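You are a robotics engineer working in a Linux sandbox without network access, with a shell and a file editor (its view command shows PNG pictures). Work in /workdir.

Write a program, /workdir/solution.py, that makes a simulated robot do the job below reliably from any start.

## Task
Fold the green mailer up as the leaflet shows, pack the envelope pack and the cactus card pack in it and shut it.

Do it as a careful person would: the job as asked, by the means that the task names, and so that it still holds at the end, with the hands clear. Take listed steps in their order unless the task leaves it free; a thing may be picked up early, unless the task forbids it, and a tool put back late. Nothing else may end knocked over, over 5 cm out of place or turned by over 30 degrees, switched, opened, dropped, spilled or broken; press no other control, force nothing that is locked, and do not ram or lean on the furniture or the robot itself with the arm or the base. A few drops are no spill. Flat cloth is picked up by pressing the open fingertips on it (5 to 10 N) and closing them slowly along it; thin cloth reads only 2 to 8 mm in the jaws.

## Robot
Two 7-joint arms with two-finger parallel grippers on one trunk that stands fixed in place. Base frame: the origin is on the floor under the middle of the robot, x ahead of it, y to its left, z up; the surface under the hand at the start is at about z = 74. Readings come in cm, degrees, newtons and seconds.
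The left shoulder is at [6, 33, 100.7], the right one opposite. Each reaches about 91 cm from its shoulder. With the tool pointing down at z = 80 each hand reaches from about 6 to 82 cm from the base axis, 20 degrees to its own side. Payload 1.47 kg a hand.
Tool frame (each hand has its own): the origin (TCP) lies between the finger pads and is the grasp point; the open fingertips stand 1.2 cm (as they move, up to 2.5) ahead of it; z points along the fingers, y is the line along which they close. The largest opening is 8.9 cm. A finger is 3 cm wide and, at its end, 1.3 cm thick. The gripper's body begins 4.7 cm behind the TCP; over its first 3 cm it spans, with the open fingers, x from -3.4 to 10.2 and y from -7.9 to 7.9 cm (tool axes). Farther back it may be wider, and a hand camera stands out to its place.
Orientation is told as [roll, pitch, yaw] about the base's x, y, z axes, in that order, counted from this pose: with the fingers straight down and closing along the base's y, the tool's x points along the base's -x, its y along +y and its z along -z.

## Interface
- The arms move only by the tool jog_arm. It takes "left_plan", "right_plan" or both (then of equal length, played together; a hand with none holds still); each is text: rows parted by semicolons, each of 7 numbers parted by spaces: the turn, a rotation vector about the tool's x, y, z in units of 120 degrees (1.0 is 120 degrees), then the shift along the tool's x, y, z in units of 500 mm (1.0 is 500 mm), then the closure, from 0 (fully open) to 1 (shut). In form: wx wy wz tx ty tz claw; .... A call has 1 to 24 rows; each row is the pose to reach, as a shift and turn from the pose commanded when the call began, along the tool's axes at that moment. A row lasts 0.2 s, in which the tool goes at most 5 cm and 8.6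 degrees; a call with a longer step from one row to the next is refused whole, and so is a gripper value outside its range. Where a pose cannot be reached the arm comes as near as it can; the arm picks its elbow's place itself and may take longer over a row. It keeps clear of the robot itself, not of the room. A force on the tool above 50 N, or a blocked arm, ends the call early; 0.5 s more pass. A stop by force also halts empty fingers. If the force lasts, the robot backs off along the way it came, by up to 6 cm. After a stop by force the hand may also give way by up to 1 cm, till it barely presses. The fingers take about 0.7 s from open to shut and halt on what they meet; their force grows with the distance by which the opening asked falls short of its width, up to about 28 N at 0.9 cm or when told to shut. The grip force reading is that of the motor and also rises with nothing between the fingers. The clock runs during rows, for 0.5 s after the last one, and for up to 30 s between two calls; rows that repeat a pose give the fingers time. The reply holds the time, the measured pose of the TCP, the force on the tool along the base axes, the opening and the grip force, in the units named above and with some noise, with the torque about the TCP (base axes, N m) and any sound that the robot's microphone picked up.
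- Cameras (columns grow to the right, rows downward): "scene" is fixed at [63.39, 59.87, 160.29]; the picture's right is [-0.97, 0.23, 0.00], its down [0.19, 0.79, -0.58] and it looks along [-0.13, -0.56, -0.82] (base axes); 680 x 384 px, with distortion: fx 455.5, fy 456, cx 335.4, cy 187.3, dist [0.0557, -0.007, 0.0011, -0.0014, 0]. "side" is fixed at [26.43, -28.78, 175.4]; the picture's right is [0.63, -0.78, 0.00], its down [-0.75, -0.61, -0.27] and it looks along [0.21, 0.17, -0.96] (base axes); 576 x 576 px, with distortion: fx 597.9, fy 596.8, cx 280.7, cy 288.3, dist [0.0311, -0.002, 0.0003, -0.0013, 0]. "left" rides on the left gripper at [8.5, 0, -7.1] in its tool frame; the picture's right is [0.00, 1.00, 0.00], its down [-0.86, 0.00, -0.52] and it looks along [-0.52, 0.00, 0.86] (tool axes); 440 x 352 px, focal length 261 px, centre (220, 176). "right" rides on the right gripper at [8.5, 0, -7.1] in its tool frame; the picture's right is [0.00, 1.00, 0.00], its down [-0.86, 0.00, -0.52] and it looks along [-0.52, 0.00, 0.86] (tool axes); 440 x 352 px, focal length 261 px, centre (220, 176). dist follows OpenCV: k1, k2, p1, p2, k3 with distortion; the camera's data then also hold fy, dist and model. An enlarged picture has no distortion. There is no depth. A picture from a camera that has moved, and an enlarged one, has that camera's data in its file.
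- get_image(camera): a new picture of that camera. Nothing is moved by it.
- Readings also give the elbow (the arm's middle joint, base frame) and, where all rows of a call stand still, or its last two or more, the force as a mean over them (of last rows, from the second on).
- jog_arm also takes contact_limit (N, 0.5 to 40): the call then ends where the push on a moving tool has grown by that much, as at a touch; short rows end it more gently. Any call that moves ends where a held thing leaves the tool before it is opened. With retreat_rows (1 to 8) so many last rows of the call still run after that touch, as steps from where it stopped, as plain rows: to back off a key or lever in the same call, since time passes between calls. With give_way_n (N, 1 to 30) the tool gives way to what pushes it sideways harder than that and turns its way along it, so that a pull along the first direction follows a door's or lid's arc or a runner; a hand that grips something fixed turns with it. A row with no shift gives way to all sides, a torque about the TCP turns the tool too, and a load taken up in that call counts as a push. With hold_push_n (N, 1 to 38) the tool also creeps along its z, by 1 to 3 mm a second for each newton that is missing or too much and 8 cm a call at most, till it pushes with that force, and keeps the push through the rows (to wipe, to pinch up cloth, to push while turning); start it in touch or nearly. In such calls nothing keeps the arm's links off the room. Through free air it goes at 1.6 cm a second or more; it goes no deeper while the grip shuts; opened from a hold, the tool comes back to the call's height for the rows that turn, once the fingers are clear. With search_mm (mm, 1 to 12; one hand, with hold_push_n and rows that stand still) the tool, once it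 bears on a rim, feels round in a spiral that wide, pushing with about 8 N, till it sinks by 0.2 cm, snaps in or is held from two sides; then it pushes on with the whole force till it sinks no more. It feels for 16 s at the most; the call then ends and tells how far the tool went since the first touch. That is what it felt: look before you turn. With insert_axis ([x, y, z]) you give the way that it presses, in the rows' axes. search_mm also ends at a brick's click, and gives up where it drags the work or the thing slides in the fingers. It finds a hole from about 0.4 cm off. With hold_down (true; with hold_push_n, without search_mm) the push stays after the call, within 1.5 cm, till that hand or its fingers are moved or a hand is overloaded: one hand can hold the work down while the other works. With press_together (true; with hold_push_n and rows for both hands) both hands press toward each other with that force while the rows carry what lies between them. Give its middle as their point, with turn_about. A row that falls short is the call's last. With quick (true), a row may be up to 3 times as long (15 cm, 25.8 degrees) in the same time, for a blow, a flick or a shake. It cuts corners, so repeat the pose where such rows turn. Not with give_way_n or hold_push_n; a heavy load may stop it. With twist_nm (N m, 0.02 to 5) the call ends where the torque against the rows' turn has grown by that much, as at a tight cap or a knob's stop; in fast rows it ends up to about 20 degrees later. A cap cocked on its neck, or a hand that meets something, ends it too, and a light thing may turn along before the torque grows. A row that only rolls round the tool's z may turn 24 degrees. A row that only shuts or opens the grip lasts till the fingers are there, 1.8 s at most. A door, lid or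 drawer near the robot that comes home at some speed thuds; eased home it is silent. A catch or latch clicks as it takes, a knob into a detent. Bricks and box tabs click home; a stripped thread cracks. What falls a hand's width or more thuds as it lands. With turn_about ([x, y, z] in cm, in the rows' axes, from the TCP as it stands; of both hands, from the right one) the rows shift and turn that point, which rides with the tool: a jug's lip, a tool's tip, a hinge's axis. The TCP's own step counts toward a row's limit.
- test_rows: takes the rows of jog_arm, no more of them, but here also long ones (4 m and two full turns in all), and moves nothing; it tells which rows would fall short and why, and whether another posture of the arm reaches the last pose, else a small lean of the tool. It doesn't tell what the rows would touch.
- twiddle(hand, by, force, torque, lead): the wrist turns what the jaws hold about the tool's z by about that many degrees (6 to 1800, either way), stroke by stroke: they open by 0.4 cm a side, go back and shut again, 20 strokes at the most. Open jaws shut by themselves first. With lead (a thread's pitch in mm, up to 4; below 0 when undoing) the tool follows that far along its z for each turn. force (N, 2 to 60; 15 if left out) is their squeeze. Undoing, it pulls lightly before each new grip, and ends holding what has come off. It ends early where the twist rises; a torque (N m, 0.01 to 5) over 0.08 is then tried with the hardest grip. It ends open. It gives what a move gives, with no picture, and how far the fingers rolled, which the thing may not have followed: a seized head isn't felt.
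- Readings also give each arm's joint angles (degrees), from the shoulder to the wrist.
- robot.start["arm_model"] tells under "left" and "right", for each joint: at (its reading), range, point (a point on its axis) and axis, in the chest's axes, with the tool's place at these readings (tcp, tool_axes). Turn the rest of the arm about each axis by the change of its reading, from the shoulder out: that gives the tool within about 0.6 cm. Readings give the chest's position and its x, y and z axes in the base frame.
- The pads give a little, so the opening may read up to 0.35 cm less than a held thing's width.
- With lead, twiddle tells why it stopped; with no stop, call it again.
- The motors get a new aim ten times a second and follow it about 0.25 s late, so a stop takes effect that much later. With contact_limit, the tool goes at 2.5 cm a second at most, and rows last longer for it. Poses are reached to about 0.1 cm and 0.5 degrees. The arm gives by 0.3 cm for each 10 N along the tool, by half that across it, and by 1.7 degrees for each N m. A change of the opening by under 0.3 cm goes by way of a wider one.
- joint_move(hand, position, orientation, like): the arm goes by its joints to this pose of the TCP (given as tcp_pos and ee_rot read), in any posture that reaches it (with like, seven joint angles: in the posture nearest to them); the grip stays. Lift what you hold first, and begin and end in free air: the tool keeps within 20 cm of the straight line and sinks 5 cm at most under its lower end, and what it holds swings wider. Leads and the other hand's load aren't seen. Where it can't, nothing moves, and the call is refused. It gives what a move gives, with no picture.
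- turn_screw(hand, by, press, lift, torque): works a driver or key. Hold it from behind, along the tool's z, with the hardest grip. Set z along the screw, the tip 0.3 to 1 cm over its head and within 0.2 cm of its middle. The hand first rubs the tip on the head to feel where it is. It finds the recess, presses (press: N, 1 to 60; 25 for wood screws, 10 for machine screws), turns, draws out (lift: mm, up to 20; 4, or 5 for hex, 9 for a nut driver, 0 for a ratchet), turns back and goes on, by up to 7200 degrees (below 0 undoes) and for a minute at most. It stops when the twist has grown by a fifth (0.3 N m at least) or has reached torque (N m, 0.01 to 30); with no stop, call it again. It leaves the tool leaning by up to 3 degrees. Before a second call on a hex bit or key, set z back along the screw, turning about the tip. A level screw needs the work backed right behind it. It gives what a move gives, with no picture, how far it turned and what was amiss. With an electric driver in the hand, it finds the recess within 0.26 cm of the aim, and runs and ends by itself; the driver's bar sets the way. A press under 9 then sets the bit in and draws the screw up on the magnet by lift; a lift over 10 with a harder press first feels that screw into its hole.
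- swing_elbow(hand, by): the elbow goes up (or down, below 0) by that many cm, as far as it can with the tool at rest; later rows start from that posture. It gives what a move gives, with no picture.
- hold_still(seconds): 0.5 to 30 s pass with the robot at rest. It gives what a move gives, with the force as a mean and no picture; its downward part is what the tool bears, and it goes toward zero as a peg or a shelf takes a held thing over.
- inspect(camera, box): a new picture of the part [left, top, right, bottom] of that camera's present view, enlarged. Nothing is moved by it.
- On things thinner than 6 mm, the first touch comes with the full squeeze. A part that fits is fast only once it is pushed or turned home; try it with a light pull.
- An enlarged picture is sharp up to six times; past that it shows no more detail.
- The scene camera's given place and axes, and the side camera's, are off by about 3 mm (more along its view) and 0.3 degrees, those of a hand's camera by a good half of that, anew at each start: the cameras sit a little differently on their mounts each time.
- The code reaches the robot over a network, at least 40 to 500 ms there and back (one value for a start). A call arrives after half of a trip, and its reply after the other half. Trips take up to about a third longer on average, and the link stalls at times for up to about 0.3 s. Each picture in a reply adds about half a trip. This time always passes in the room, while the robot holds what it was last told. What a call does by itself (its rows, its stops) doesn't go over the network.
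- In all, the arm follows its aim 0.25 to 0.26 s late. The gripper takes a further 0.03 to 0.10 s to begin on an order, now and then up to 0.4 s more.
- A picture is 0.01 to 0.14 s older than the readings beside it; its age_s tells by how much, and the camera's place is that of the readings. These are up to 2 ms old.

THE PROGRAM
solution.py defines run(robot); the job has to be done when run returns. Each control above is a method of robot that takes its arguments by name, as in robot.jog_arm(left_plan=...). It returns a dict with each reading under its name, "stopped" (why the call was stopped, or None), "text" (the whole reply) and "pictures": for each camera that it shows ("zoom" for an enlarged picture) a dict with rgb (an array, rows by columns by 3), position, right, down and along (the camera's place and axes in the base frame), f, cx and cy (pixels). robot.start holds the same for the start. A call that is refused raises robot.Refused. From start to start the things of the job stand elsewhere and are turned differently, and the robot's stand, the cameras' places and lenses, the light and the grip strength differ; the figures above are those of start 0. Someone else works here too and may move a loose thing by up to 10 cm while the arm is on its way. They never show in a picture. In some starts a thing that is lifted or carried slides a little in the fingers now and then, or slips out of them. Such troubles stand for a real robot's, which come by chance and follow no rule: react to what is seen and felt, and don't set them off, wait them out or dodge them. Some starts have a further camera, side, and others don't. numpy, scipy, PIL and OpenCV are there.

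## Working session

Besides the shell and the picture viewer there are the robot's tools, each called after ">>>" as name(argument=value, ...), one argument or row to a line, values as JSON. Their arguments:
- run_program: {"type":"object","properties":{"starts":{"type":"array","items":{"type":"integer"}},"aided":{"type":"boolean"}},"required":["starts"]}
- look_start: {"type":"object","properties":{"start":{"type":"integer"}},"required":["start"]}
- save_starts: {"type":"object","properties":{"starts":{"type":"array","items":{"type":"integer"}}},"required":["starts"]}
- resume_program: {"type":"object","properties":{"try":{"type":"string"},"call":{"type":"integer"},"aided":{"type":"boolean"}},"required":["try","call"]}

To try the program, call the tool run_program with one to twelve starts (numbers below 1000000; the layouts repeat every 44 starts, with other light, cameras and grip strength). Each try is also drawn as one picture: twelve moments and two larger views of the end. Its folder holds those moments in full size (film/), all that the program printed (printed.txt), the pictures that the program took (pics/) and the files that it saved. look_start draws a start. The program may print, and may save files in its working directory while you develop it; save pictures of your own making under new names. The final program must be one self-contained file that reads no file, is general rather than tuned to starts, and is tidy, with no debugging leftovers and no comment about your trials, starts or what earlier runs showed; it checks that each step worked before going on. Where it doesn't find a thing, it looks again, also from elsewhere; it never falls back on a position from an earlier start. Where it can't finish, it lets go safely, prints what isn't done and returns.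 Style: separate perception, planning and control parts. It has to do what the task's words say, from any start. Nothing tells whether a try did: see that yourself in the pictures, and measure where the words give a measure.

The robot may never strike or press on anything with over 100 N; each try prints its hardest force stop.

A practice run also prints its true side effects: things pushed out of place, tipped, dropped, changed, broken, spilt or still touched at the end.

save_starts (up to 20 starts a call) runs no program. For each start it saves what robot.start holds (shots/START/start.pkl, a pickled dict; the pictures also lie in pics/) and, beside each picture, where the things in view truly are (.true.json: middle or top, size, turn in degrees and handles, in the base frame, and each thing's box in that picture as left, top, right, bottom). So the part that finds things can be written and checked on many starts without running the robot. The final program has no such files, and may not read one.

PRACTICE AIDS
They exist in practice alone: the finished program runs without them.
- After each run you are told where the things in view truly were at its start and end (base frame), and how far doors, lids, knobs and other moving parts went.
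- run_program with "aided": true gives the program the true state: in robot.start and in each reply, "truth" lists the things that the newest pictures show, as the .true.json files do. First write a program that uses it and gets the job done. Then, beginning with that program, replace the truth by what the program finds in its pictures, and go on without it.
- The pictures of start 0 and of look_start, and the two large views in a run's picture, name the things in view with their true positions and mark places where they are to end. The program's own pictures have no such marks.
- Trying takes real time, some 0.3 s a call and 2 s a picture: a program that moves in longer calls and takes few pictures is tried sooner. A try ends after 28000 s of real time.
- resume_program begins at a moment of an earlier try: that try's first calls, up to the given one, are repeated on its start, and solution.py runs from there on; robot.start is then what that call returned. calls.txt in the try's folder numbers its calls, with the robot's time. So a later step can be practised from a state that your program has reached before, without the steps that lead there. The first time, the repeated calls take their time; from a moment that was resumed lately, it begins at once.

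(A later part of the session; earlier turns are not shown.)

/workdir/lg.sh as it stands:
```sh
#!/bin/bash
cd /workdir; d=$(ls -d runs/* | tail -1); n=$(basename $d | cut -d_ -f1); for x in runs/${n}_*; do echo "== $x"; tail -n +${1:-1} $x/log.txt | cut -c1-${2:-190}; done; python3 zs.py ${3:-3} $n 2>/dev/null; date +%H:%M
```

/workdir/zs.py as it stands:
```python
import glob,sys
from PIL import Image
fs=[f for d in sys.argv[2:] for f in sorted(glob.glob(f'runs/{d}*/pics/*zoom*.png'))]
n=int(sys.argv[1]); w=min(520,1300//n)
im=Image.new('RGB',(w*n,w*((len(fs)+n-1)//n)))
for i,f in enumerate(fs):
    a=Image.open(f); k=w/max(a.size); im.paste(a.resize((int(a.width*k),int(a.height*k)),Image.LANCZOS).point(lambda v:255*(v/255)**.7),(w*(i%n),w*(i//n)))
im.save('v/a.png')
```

>>> resume_program(
  try="035_start10",
  call=77,
  aided=true,
)

```text
start 10: the program ran to its end; ended at 541 s after 211 calls; force stops 0; side effects: none; picture: runs/039_start10/film.png
truly, at the start (base frame, cm): green mailer middle [43.7, 13.9, 74.1], turned -79.0 degrees; envelope pack middle [49.0, -15.3, 74.8], turned -35.0 degrees; green mailer inside top [44.1, 14.0, 74.2], turned -79.0 degrees; cactus card pack middle [37.1, -19.8, 74.9], turned -63.0 degrees; mailer leaflet middle [73.9, -19.0, 87.3], turned -90.0 degrees; green mailer front wall middle [35.1, 12.1, 74.1], turned to 0.0 degrees (shut 90.0, open 0.0); green mailer right inner wall middle [47.4, -4.3, 74.1], turned to 0.0 degrees (shut 90.0, open 0.0); green mailer left front ear middle [32.9, 23.4, 74.1], turned to -0.0 degrees (shut 90.0, open 0.0); green mailer right front ear middle [37.5, 0.9, 74.1], turned to -0.0 degrees (shut 90.0, open 0.0); green mailer left outer wall middle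 [41.3, 25.7, 74.1], turned to -0.0 degrees (shut 90.0, open 0.0); green mailer right outer wall middle [46.1, 2.0, 74.1], turned to -0.0 degrees (shut 90.0, open 0.0); green mailer right wall top middle [46.8, -1.1, 74.1], turned to 0.0 degrees (shut 90.0, open 0.0); green mailer back wall middle [52.4, 15.6, 74.1], turned to -0.0 degrees (shut 90.0, open 0.0); green mailer left wall top middle [40.6, 28.9, 74.1], turned to 0.0 degrees (shut 90.0, open 0.0); green mailer left back ear middle [49.9, 26.8, 74.1], turned to 0.0 degrees (shut 90.0, open 0.0); green mailer left inner wall middle [40.0, 32.0, 74.1], turned to 0.0 degrees (shut 90.0, open 0.0)
truly, at the end (base frame, cm): green mailer middle [45.4, 6.5, 74.1], turned -78.0 degrees; green mailer left inner wall middle [42.9, 18.3, 79.7], turned to 57.1 degrees (shut 90.0, open 0.0); green mailer left wall top middle [42.4, 20.4, 77.5], turned to 49.2 degrees (shut 90.0, open 0.0); green mailer left front ear middle [39.9, 15.0, 77.2], turned to 76.5 degrees (shut 90.0, open 0.0); green mailer left outer wall middle [43.0, 17.9, 75.7], turned to 32.1 degrees (shut 90.0, open 0.0); green mailer left lid wing middle [44.3, 14.2, 77.7], turned to 103.2 degrees (shut 90.0, open 0.0); green mailer left back ear middle [46.9, 16.4, 77.1], turned to 78.9 degrees (shut 90.0, open 0.0); green mailer lid middle [46.0, 6.6, 79.9], turned to 96.5 degrees (shut 90.0, open 0.0); tea towel middle [45.5, -59.8, 74.1]; green mailer front wall middle [39.4, 5.2, 77.0], turned to 84.0 degrees (shut 90.0, open 0.0); green mailer tuck flap middle [40.1, 5.4, 77.0], turned to 82.4 degrees (shut 90.0, open 0.0); green mailer back wall middle [51.4, 7.8, 77.1], turned to 85.5 degrees (shut 90.0, open 0.0); green mailer right wall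 top middle [47.2, -2.2, 80.1], turned to 85.0 degrees (shut 90.0, open 0.0)
truly, parts that move: green mailer front wall turns from 90 (shut) to 0 (open) degrees: 0 at the start, 0 to 0 on the way, 0 at the end; green mailer right inner wall turns from 90 (shut) to 0 (open) degrees: 0 at the start, 0 to 0 on the way, 0 at the end; green mailer left front ear turns from 90 (shut) to 0 (open) degrees: -0 at the start, -0 to -0 on the way, -0 at the end; green mailer right front ear turns from 90 (shut) to 0 (open) degrees: -0 at the start, -0 to -0 on the way, -0 at the end; green mailer left outer wall turns from 90 (shut) to 0 (open) degrees: -0 at the start, -0 to -0 on the way, -0 at the end; green mailer right outer wall turns from 90 (shut) to 0 (open) degrees: -0 at the start, -0 to -0 on the way, -0 at the end; green mailer right wall top turns from 90 (shut) to 0 (open) degrees: 0 at the start, 0 to 0 on the way, 0 at the end; green mailer back wall turns from 90 (shut) to 0 (open) degrees: -0 at the start, -0 to -0 on the way, -0 at the end
   snap
```

```bash
cd /workdir && ./lg.sh 14 230 4
```

```text
== runs/039_start10
rocked t=312 L[-11.1   1.7   2.5] F[0.7 0.1 5.2] w0.2 R[23.7 -2.9 10.7] F[-0.2 -0.1 -0.4] w4.2 [45.2, 3.8, 77.8] -89.0 24 low=24 fw=86  
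tilt t=314 R[15.2 -2.8 11.6] F[ 1.4 -0.4  0. ] w4.1 riw=4 rwt=5 row=22  
fold t=316 R[11.4 -2.8 10.8] F[0.6 0.7 0. ] w4.1 rwt=2 row=46 riw=1 rfe=80 rbe=82  
down t=318 L[-10.2   1.9   2.9] F[-0.9  0.1  7.2] w0.2 R[11.  -2.7  5.7] F[-0.1 -0.3  0.1] w4.1 [44.9, 3.4, 74.3] -92.0 2 lbe=76 low=10 rfe=88 row=85 rbe=89 bw=88  
up t=320 R[ 8.2 -2.9  5.9] F[ 2.7 -1.   1. ] w4.7 [ 46  13 -30 146 102  57 -67] [44.6, 3.6, 74.2] -95.0 1 rwt=36 lbe=79 rfe=92 row=90 riw=10  
flap t=322 R[ 7.9 -2.5  5.5] F[6.4 1.4 2.5] w4.0 rwt=78 rfe=89 row=87 riw=28 rlw=8 bw=86  
flap t=324 R[ 7.5 -2.9  4. ] F[-0.1  0.4  0.7] w3.6 [44.9, 3.6, 74.1] -93.0 0 rwt=92 riw=39 row=88 rlw=12  
flap t=325 R[ 8.2 -2.7  2.6] F[-1.2  1.8  0.5] w2.4 rwt=96 riw=64 lbe=76  
flap t=325 R[ 8.  -2.7  1.9] F[-3.8  1.1  5.3] w1.8 [45.0, 3.3, 74.1] -92.0 0 riw=66 rwt=98  
pinch t=327 L[-10.1   1.9   2.9] F[1.2 0.7 6.3] w0.2 [ 60  12 -32 155  -5 -13  18] R[ 8.7 -2.6  1.9] F[ 2.2 -4.5 19.2] w0.6 [ 81  18 -41 137  16  25  29] riw=107 rwt=73  
rocked t=339 L[-23.5  -2.9  10.6] F[-0.8  0.5  0.2] w4.2 R[ 9.6 -2.3  1.7] F[ 4.5 -0.1 16.4] w0.6 [45.0, 2.6, 78.0] -90.0 25 riw=103 rwt=77 lid=-7  
tilt t=341 L[-15.2  -2.7  11.7] F[-1.2  1.2 -0.3] w4.2 row=90 liw=3 lwt=4 low=18 lbe=73  
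fold t=343 L[-11.5  -2.8  10.8] F[-0.4  0.4 -0.1] w4.2 [45.0, 2.6, 78.1] -91.0 27 lwt=1 low=42 liw=1 lfe=81 lbe=80 bw=84  
down t=345 L[-11.2  -2.8   5.8] F[-0.3  0.2  0.2] w4.2 R[ 8.6 -2.2  1.9] F[-1.7  1.4 17.1] w0.6 [45.0, 3.6, 74.3] -91.0 1 riw=102 rwt=79 lfe=89 low=89 lbe=89  
up t=347 L[-8.2 -2.8  5.8] F[-3.1  0.5  1.7] w4.7 [ 25  11 -20 148  90  59 -68] lwt=44 lfe=116 low=93 liw=10 lbe=113  
flap t=348 L[-7.7 -2.9  5.2] F[-2.3  0.4  0.9] w4.0 lwt=82 lfe=94 low=91 lbe=93  
flap t=350 L[-7.6 -2.8  3.9] F[-0.8 -0.1  2.2] w3.6 lfe=91 lwt=88 liw=35  
flap t=352 L[-8.2 -2.9  2.7] F[-2.9  0.6  3.4] w2.3 riw=100 rwt=80 lwt=90 liw=66  
flap t=352 L[-8.5 -2.8  1.6] F[-1.3  0.9  3.2] w1.7 lfe=90 liw=76 lbe=91  
pinch t=354 L[-9.  -2.8  1.6] F[-6.7 -3.5 16.5] w0.7 [ 46   8 -15 146  -4  21  34] R[ 8.8 -2.2  1.8] F[-0.7  2.1 16.1] w0.6 [ 77  17 -37 137  13  24  32] liw=108 lwt=72  
  fly right [ -7. -39.   0. 137.   0.  82.  54.] [  38.  -18.  -28.  121.  -11.   64. -166.] 5.1s err 0.07 0.4 
pack t=383 R[ 0.1 -0.   0.6] F[-0.2 -0.3  1.6] w5.7 [44.9, 3.3, 74.1] -91.0 0 rwt=83 riw=97 lwt=50  
put t=388 R[0.1 0.  1.4] F[-0.   0.1  0.6] w5.7 [45.3, 6.0, 74.1] -82.0 0 riw=94 rwt=86 lfe=82 lbe=82 liw=57 low=48  stopped in row 3 (right hand): the force on the tool changed by as much as was asked; the commanded pose now lies
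pack t=406 R[-0.1  0.1  0.7] F[-0.2 -0.2 -0.3] w5.4 rlw=14  
put t=411 R[-0.   0.1  2.6] F[ 0.7 -0.3  0.3] w5.4  stopped in row 5 (right hand): the force on the tool changed by as much as was asked; the commanded pose now lies on the row's line, as far along as the tool got
   snap 
   snap 
84.0 -6.4
lid held t=426 L[-7.2  8.1 13.6] F[ 0.4 -0.1  0.1] w0.2 [-37  22  36 126  65  62  56]  
tuck t=434 L[-7.   8.1 13.5] F[ 0.6 -1.7 -0.5] w0.2 [-37  22  35 126  64  62  56] R[ 5.3  4.9 17.9] F[0.5 0.3 3.2] w0.0 [-36  31  60 119  56  47  57] [44.6, 6.4, 74.2] -85.0 1 llw=3 tf=117 lid=-6  
off t=436 R[14.2  6.4 24.8] F[-0.4  0.1 -0.8] w0.0 [45.1, 6.2, 74.1] -83.0 0 llw=1 tf=59  
wing t=440 R[ 9.1  7.1 13.4] F[1.1 0.9 0.4] w4.4 [-33  42  51 109  43  54  71] rlw=82  
pinched t=443 L[-7.1  8.2 13.5] F[1.1 2.1 1.3] w0.2 R[ 5.4  7.9 13.2] F[-1.2 -1.6  0.4] w0.6 rlw=172  
wing t=449 L[-8.9  7.  13.4] F[-1.1  0.2 -0.2] w4.5 [-40  20  35 128  65  64  54] llw=92 liw=59 lwt=51  
pinched t=452 L[-5.6  7.7 13.3] F[-0.7  1.3 -0.2] w0.7 R[ 5.6  7.9 13.2] F[0.  0.1 1.1] w0.6 llw=172 lid=-8 lwt=50  
   snap 
lowered t=455 L[-5.7  1.2 11.1] F[ 1.9  0.  -0.2] w0.7 [-38   6  41 154 110  60 -29] R[ 5.5  1.1 11.2] F[-0.7 -0.6  2.7] w0.6 [-55  68  82 137  75   3 -23] [45.5, 6.0, 74.1] -82.0 0 liw=64 lid=46 lbe=85 lwt=54  
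let go t=459 R[15.9 -0.7 13.5] F[-0.5 -0.4 -0.5] w2.0 lfe=80 low=40 rlw=103 bw=88  
tucked t=468 L[-5.6  0.3  9.8] F[0.  2.9 3.1] w0.7 [-41  12  42 157 116  63 -51] R[-1.5 -5.   8.4] F[-1.2 -2.   0.6] w0.0 [-49 -37 103 139 129  29  77] [45.7, 6.0, 74.1] -80.0 0 tf=113 liw=79 lid=59 lwt=41  
tucked t=470 L[-5.6 -0.   9. ] F[-0.5  2.4 23.2] w0.7 [-41  18  39 158 118  67 -68] R[-1.7 -5.8  7.8] F[ 0.1 -1.3  0.4] w0.0 [-48 -38 104 140 131  29  76] tf=102 liw=96 lfe=83 lwt=24 lid=68 low=42 bw=86  
on top t=473 L[-5.6 -0.2  8.8] F[ 0.7  1.8 13.6] w0.7 R[ 0.  -1.5 11. ] F[ 1.1 -0.4  7.4] w0.0 liw=65 tf=94 lid=70 lfe=88 lwt=56 low=38  
   snap 
let go t=477 L[-16.   -3.1  10.2] F[ 0.4  0.1 -0.3] w2.0 R[ 0.  -1.7 10.7] F[ 0.3 -0.3  0.9] w0.0 [45.5, 6.5, 74.1] -78.0 0 lid=72 liw=57 lwt=49 fw=84 lfe=76 llw=103 low=29  
down t=479 R[ 0.  -2.6  7.4] F[0.2 0.6 0.5] w0.0 lid=90 tf=88  
shut t=483 R[ 0.  -2.6  6.4] F[ 0.1 -0.6  4.7] w0.0 lid=96 tf=82  
off t=501 low=32 lbe=79  
   snap 
   snap 
10:16
```

```bash
cd /workdir; ls; wc -l dev/*.py
```

```text
dev
lg.sh
mk.sh
pics
runs
sheet.py
shots
solution.py
start0
v
zs.py
   96 dev/clear.py
  170 dev/ctl.py
   49 dev/dbg.py
   25 dev/e1.py
   49 dev/e10.py
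   11 dev/e11.py
   35 dev/e12.py
   40 dev/e13.py
   27 dev/e14.py
   57 dev/e15.py
   67 dev/e16.py
   35 dev/e2.py
   19 dev/e3.py
   58 dev/e4.py
   27 dev/e5.py
   63 dev/e6.py
   13 dev/e7.py
   73 dev/e8.py
   37 dev/e9.py
  138 dev/geo.py
   16 dev/lay.py
   86 dev/lib0.py
   39 dev/lib1.py
   93 dev/plan.py
   14 dev/quiet.py
   85 dev/st.py
   31 dev/vis.py
   38 dev/walls.py
 1491 total
```

View /workdir/v/a.png

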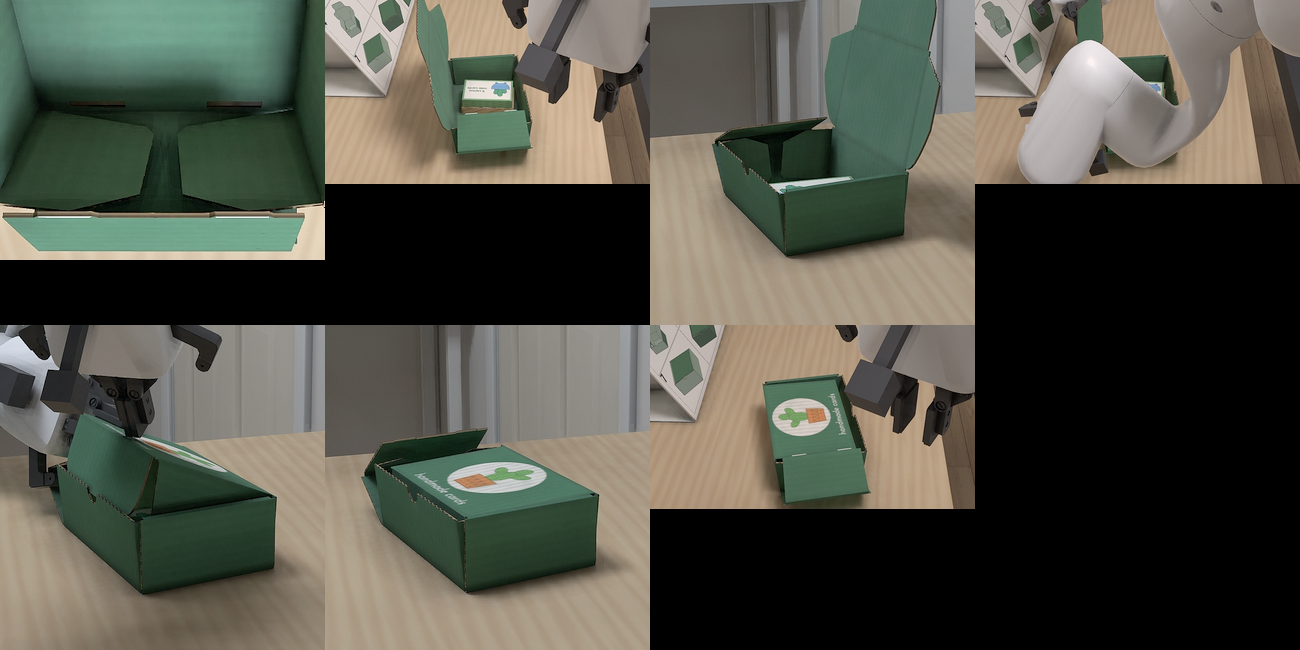

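```bash
cd /workdir; cat dev/geo.py dev/ctl.py
```

```text
import math
import re

import cv2
import numpy as np
from scipy import ndimage, optimize
from scipy.spatial.transform import Rotation

# ---------------------------------------------------------------- geometry

X, Y, Z = np.eye(3)
TOOL_DOWN = np.diag([-1.0, 1.0, -1.0])
HANDS = ("left", "right")
FULL_OPENING = 8.9


def sin(deg):
    return math.sin(math.radians(deg))


def cos(deg):
    return math.cos(math.radians(deg))


def wrap(deg):
    return (deg + 180.0) % 360.0 - 180.0


def rot(axis, deg):
    """Rotation matrix about a unit axis."""
    x, y, z = axis
    k = np.array([[0, -z, y], [z, 0, -x], [-y, x, 0]])
    return np.eye(3) + sin(deg) * k + (1 - cos(deg)) * k @ k


def turn_between(a, b):
    return math.degrees(math.acos(min(1.0, max(-1.0, (np.trace(a.T @ b) - 1) / 2))))


def tip_ahead(opening):
    """How far the fingertips stand ahead of the TCP; the fingers swing on links."""
    return -1.75 + math.sqrt(4.2 ** 2 - (opening / 2 - 1.45) ** 2) + 0.25 * max(0.0, 1 - opening / 4)


class Pose:
    """A pose of a hand: TCP, tool axes as columns, and the opening of the jaws."""

    def __init__(self, pos, axes, opening):
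        self.pos, self.axes, self.opening = np.array(pos, float), axes, opening

    def moved(self, shift):
        return Pose(self.pos + shift, self.axes, self.opening)

    def opened(self, opening):
        return Pose(self.pos, self.axes, opening)

    def tip(self):
        return self.pos + tip_ahead(self.opening) * self.axes[:, 2]


class Frame:
    """A frame that stands on the table. For the mailer: u right, v to the lid, w up."""

    def __init__(self, x, y, z, yaw):
        self.origin, self.yaw, self.axes = np.array([x, y, z], float), yaw, rot(Z, yaw)

    def world(self, points):
        return np.asarray(points, float) @ self.axes.T + self.origin

    def local(self, points):
        return (np.asarray(points, float) - self.origin) @ self.axes

    def pose(self, point, camera, lean=0.0, towards=0.0, opening=0.0, at=(0.0, 0.0)):
        """The pose that puts the spot `at` (tool x, y) of the fingertips on `point`.

        The hand's camera sticks out to the bearing `camera`; the hand then leans
        by `lean` degrees from the vertical to the bearing `towards`.
        """
        axes = self.axes @ rot((-sin(towards), cos(towards), 0), lean) @ rot(Z, camera + 180) @ TOOL_DOWN
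        return Pose(self.world(point) - axes @ (at[0], at[1], tip_ahead(opening)), axes, opening)


# ---------------------------------------------------------------- the mailer

CARD = 0.15
WALL_V, WALL_H = 5.85, 6.0
EAR_U, SIDE_U, ROLL_U, INNER_U, FLAP_END = 8.85, 9.07, 15.08, 15.56, 21.5
LID_V, TUCK_V, TUCK_END, WING_U = 11.85, 23.35, 28.75, 8.26


def mailer_panels():
    """name: (parent, point on the hinge, hinge axis, outline in the flat blank)."""
    def both(half):
        return half + [(-u, v) for u, v in half[::-1]]

    panels = {
        "base": (None, None, None, both([(SIDE_U, -WALL_V), (SIDE_U, WALL_V)])),
        "front": ("base", (0, -WALL_V), -X, both([(1.1, -LID_V), (EAR_U, -LID_V), (EAR_U, -WALL_V)])
                  + [(-0.8, -11.05), (0, -10.75), (0.8, -11.05)]),
        "back": ("base", (0, WALL_V), X, both([(EAR_U, WALL_V), (EAR_U, LID_V)])),
        "lid": ("back", (0, LID_V), X, both([(WING_U, LID_V), (WING_U, TUCK_V)])),
        "tuck": ("lid", (0, TUCK_V), X, both([(7.82, TUCK_V), (7.82, 26.7), (7.65, 27.5), (7.2, 28.15),
                                              (6.55, 28.6), (5.75, TUCK_END)])),
    }
    ear = [(EAR_U, 6.05), (13.9, 6.05), (14.35, 6.5), (14.35, 10.1), (11.9, 11.42), (EAR_U, 11.68)]
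    wing = [(WING_U, 12.05), (9.1, 12.2), (9.9, 12.55), (10.9, 13.25), (11.9, 14.35), (12.75, 15.65),
            (13.48, 17.0), (13.48, 21.0), (WING_U, 22.85)]
    for side, s in (("left", -1), ("right", 1)):
        for name, parent, hinge, outline in (
                ("front ear", "front", EAR_U, [(u, -v) for u, v in ear]),
                ("back ear", "back", EAR_U, ear),
                ("outer", "base", SIDE_U, [(SIDE_U, -5.92), (ROLL_U, -5.92), (ROLL_U, 5.92), (SIDE_U, 5.92)]),
                ("top", side + " outer", ROLL_U, [(ROLL_U, -5.65), (INNER_U, -5.65), (INNER_U, 5.65), (ROLL_U, 5.65)]),
                ("inner", side + " top", INNER_U, [(INNER_U, -5.65), (FLAP_END, -5.33), (FLAP_END, 5.33), (INNER_U, 5.65)]),
                ("wing", "lid", WING_U, wing)):
            panels[side + " " + name] = (parent, (s * hinge, 0), -s * Y, [(s * u, v) for u, v in outline])
    return panels


PANELS = mailer_panels()


def folded(angles):
    """name: (rotation, shift) of each panel in the mailer's frame, for these hinge angles."""
    placed = {}
    for name, (parent, point, axis, _) in PANELS.items():
        if parent is None:
            placed[name] = (np.eye(3), np.array([0, 0, CARD / 2]))
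        else:
            turn, hinge = rot(axis, angles.get(name, 0.0)), np.array([point[0], point[1], 0.0])
            r, t = placed[parent]
            placed[name] = (r @ turn, t + r @ (hinge - turn @ hinge))
    return placed


def outlines(angles):
    """name: corners of each panel in the mailer's frame, for these hinge angles."""
    return {name: np.array(PANELS[name][3]) @ r[:, :2].T + t for name, (r, t) in folded(angles).items()}


# ---------------------------------------------------------------- control

ROW_TIME, ROWS_PER_CALL = 0.2, 24
SHOULDERS = {"left": np.array([6.0, 33.0, 100.7]), "right": np.array([6.0, -33.0, 100.7])}
WRIST_BEHIND = 24.5


class Failed(Exception):
    """A step didn't work."""


def other(hand):
    return HANDS[1 - HANDS.index(hand)]


def blend(a, b, share):
    turn = Rotation.from_matrix(a.axes.T @ b.axes).as_rotvec()
    return Pose(a.pos + share * (b.pos - a.pos), a.axes @ Rotation.from_rotvec(share * turn).as_matrix(),
                a.opening + share * (b.opening - a.opening))


def lean_and_bearing(axes):
    """Splits an orientation into its lean (a rotation vector) and the camera's bearing."""
    normal = np.cross(-Z, axes[:, 2])
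    size = np.linalg.norm(normal)
    lean = normal * math.atan2(size, -axes[2, 2]) / max(size, 1e-9)
    camera = Rotation.from_rotvec(-lean).apply(axes[:, 0])
    return lean, math.degrees(math.atan2(camera[1], camera[0]))


def arm_bearing(hand, pose):
    reach = pose.pos - WRIST_BEHIND * pose.axes[:, 2] - SHOULDERS[hand]
    return math.degrees(math.atan2(reach[1], reach[0]))


def wrist_twist(hand, pose):
    """About what the last joint has to turn for this pose; it can't pass 180 degrees."""
    return wrap(lean_and_bearing(pose.axes)[1] - arm_bearing(hand, pose))


class Arms:
    """Plays lists of poses on the two arms and keeps track of what they were last told."""

    def __init__(self, robot):
        self.robot, self.reading = robot, robot.start
        self.aim = {hand: self.measured(hand) for hand in HANDS}
        self.fixes = dict.fromkeys(HANDS, 0)
        self.heard = ""

    def measured(self, hand):
        axes = Rotation.from_euler("xyz", self.reading[hand + "_ee_rot"], degrees=True).as_matrix() @ TOOL_DOWN
        return Pose(self.reading[hand + "_tcp_pos"], axes, min(FULL_OPENING, self.reading[hand + "_grip_width"]))

    def force(self, hand):
        return np.array(self.reading.get(hand + "_mean force", self.reading[hand + "_ft_force"]), float)

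    def wait(self, seconds):
        self.reading = self.robot.hold_still(seconds=seconds)

    def move(self, paths, speed=20.0, spin=40.0, carrying=False, **options):
        """Takes each hand through its poses (cm/s, degrees/s). Returns why it stopped early, or None."""
        rows = self._rows(paths, speed * ROW_TIME, spin * ROW_TIME)
        self.heard = ""
        while rows:
            count = 1
            while count < min(len(rows), ROWS_PER_CALL) and self._in_range(rows[count]):
                count += 1
            stop = self._call(rows[:count], options)
            if stop and "left the tool" in stop and not carrying:
                # Fingertips that only pressed on the card count as holding it.
                done = re.search(r"row (\d+)", stop)
                rest = rows[min(count, int(done.group(1))) - 1 if done else count - 1:]
                rows = self._rows({hand: [row[hand] for row in rest] for hand in paths},
                                  speed * ROW_TIME, spin * ROW_TIME)
            elif stop:
                return stop
            else:
                rows = rows[count:]
        return None

    def go(self, hand, *poses, **options):
        """Moves one hand where nothing should stop it."""
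        stop = self.move({hand: poses}, **options)
        if stop:
            raise Failed(f"the {hand} arm was stopped: {stop}")

    def _rows(self, paths, step, turn):
        rows, last = [], {hand: self.aim[hand] for hand in paths}
        for goals in zip(*paths.values()):
            goal = dict(zip(paths, goals))
            count = max(1, *(math.ceil(max(np.linalg.norm(goal[h].pos - last[h].pos) / step,
                                           turn_between(goal[h].axes, last[h].axes) / turn) - 1e-3) for h in paths))
            rows += [{h: blend(last[h], goal[h], (i + 1) / count) for h in paths} for i in range(count)]
            last = goal
        return rows

    def _in_range(self, row):
        return all(np.linalg.norm(pose.pos - self.aim[hand].pos) < 49
                   and turn_between(pose.axes, self.aim[hand].axes) < 118 for hand, pose in row.items())

    def _row_text(self, hand, pose):
        start = self.aim[hand]
        turn = Rotation.from_matrix(start.axes.T @ pose.axes).as_rotvec(degrees=True) / 120
        shift = start.axes.T @ (pose.pos - start.pos) / 50
        closure = min(1.0, max(0.0, 1 - pose.opening / FULL_OPENING))
        return " ".join(f"{value:.5f}" for value in (*turn, *shift, closure))

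    def _call(self, rows, options):
        plans = {hand + "_plan": "; ".join(self._row_text(hand, row[hand]) for row in rows) for hand in rows[0]}
        self.reading = self.robot.jog_arm(**plans, **options)
        self.heard += self.reading["text"]
        stop = self.reading["stopped"]
        for hand, goal in rows[-1].items():
            now = self.measured(hand).opened(goal.opening)
            short = (f"{hand} hand out of reach" in self.reading["text"]
                     and (np.linalg.norm(now.pos - goal.pos) > 1.5 or turn_between(now.axes, goal.axes) > 4))
            if stop or short or "hold_push_n" in options:
                self.aim[hand], self.fixes[hand] = now, 0
                if short and not stop and "hold_push_n" not in options:
                    stop = "out of reach"
            elif np.linalg.norm(self.force(hand)) < 2 and self.fixes[hand] < 6:
                # After a stop the commanded pose is known only roughly; free moves pin it down again.
                self.fixes[hand] += 1
                self.aim[hand] = blend(goal, now, 1 / self.fixes[hand])
            else:
                self.aim[hand] = goal
        return stop

    def swing(self, hand, goal):
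        """Poses on the straight way to the goal, turned the way round that the wrist allows."""
        start = self.aim[hand]
        (lean0, bearing), (lean1, _) = lean_and_bearing(start.axes), lean_and_bearing(goal.axes)
        joint = self.reading[hand + "_joint angles"][6] * (1 if hand == "left" else -1)
        twist = wrist_twist(hand, start)
        if np.linalg.norm(lean0) < 0.7:
            twist = joint + wrap(twist - joint)
        turn = wrist_twist(hand, goal) - twist + wrap(arm_bearing(hand, goal) - arm_bearing(hand, start))
        count = max(1, math.ceil(max(np.linalg.norm(goal.pos - start.pos) / 4.8,
                                     (math.hypot(turn, math.degrees(np.linalg.norm(lean1 - lean0)))) / 7.8)))
        return [Pose(start.pos + s * (goal.pos - start.pos),
                     Rotation.from_rotvec(lean0 + s * (lean1 - lean0)).as_matrix()
                     @ rot(Z, bearing + s * turn + 180) @ TOOL_DOWN,
                     start.opening + s * (goal.opening - start.opening)) for s in np.arange(1, count + 1) / count]

    def travel(self, hand, goal, height):
        """Goes up to that height, over to the goal and down to it."""
        start = self.aim[hand]
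        if start.pos[2] < height - 0.5:
            self.go(hand, start.moved(Z * (height - start.pos[2])), speed=24)
        above = goal.moved(Z * max(0.0, height - goal.pos[2]))
        self.go(hand, *self.swing(hand, above), goal, speed=24.5, spin=42.5)

    def touch(self, hand, goal, limit=3.0, speed=1.2):
        """Creeps toward the goal; tells whether something was met on the way."""
        return bool(self.move({hand: [goal]}, speed=speed, contact_limit=limit))

    def press(self, hand, newtons, depth=1.5):
        """Lowers the fingertips on what is under them and leans on it. Returns the pose of first touch."""
        if not self.touch(hand, self.aim[hand].moved(-Z * depth)):
            raise Failed(f"the {hand} hand found nothing to press on")
        touched = self.measured(hand)
        for _ in range(4):
            missing = newtons - self.force(hand)[2]
            if abs(missing) < 0.25 * newtons:
                break
            deeper = self.aim[hand].moved(-Z * 0.026 * missing)
            self.go(hand, deeper, deeper, deeper, speed=1.2)
        return touched
```

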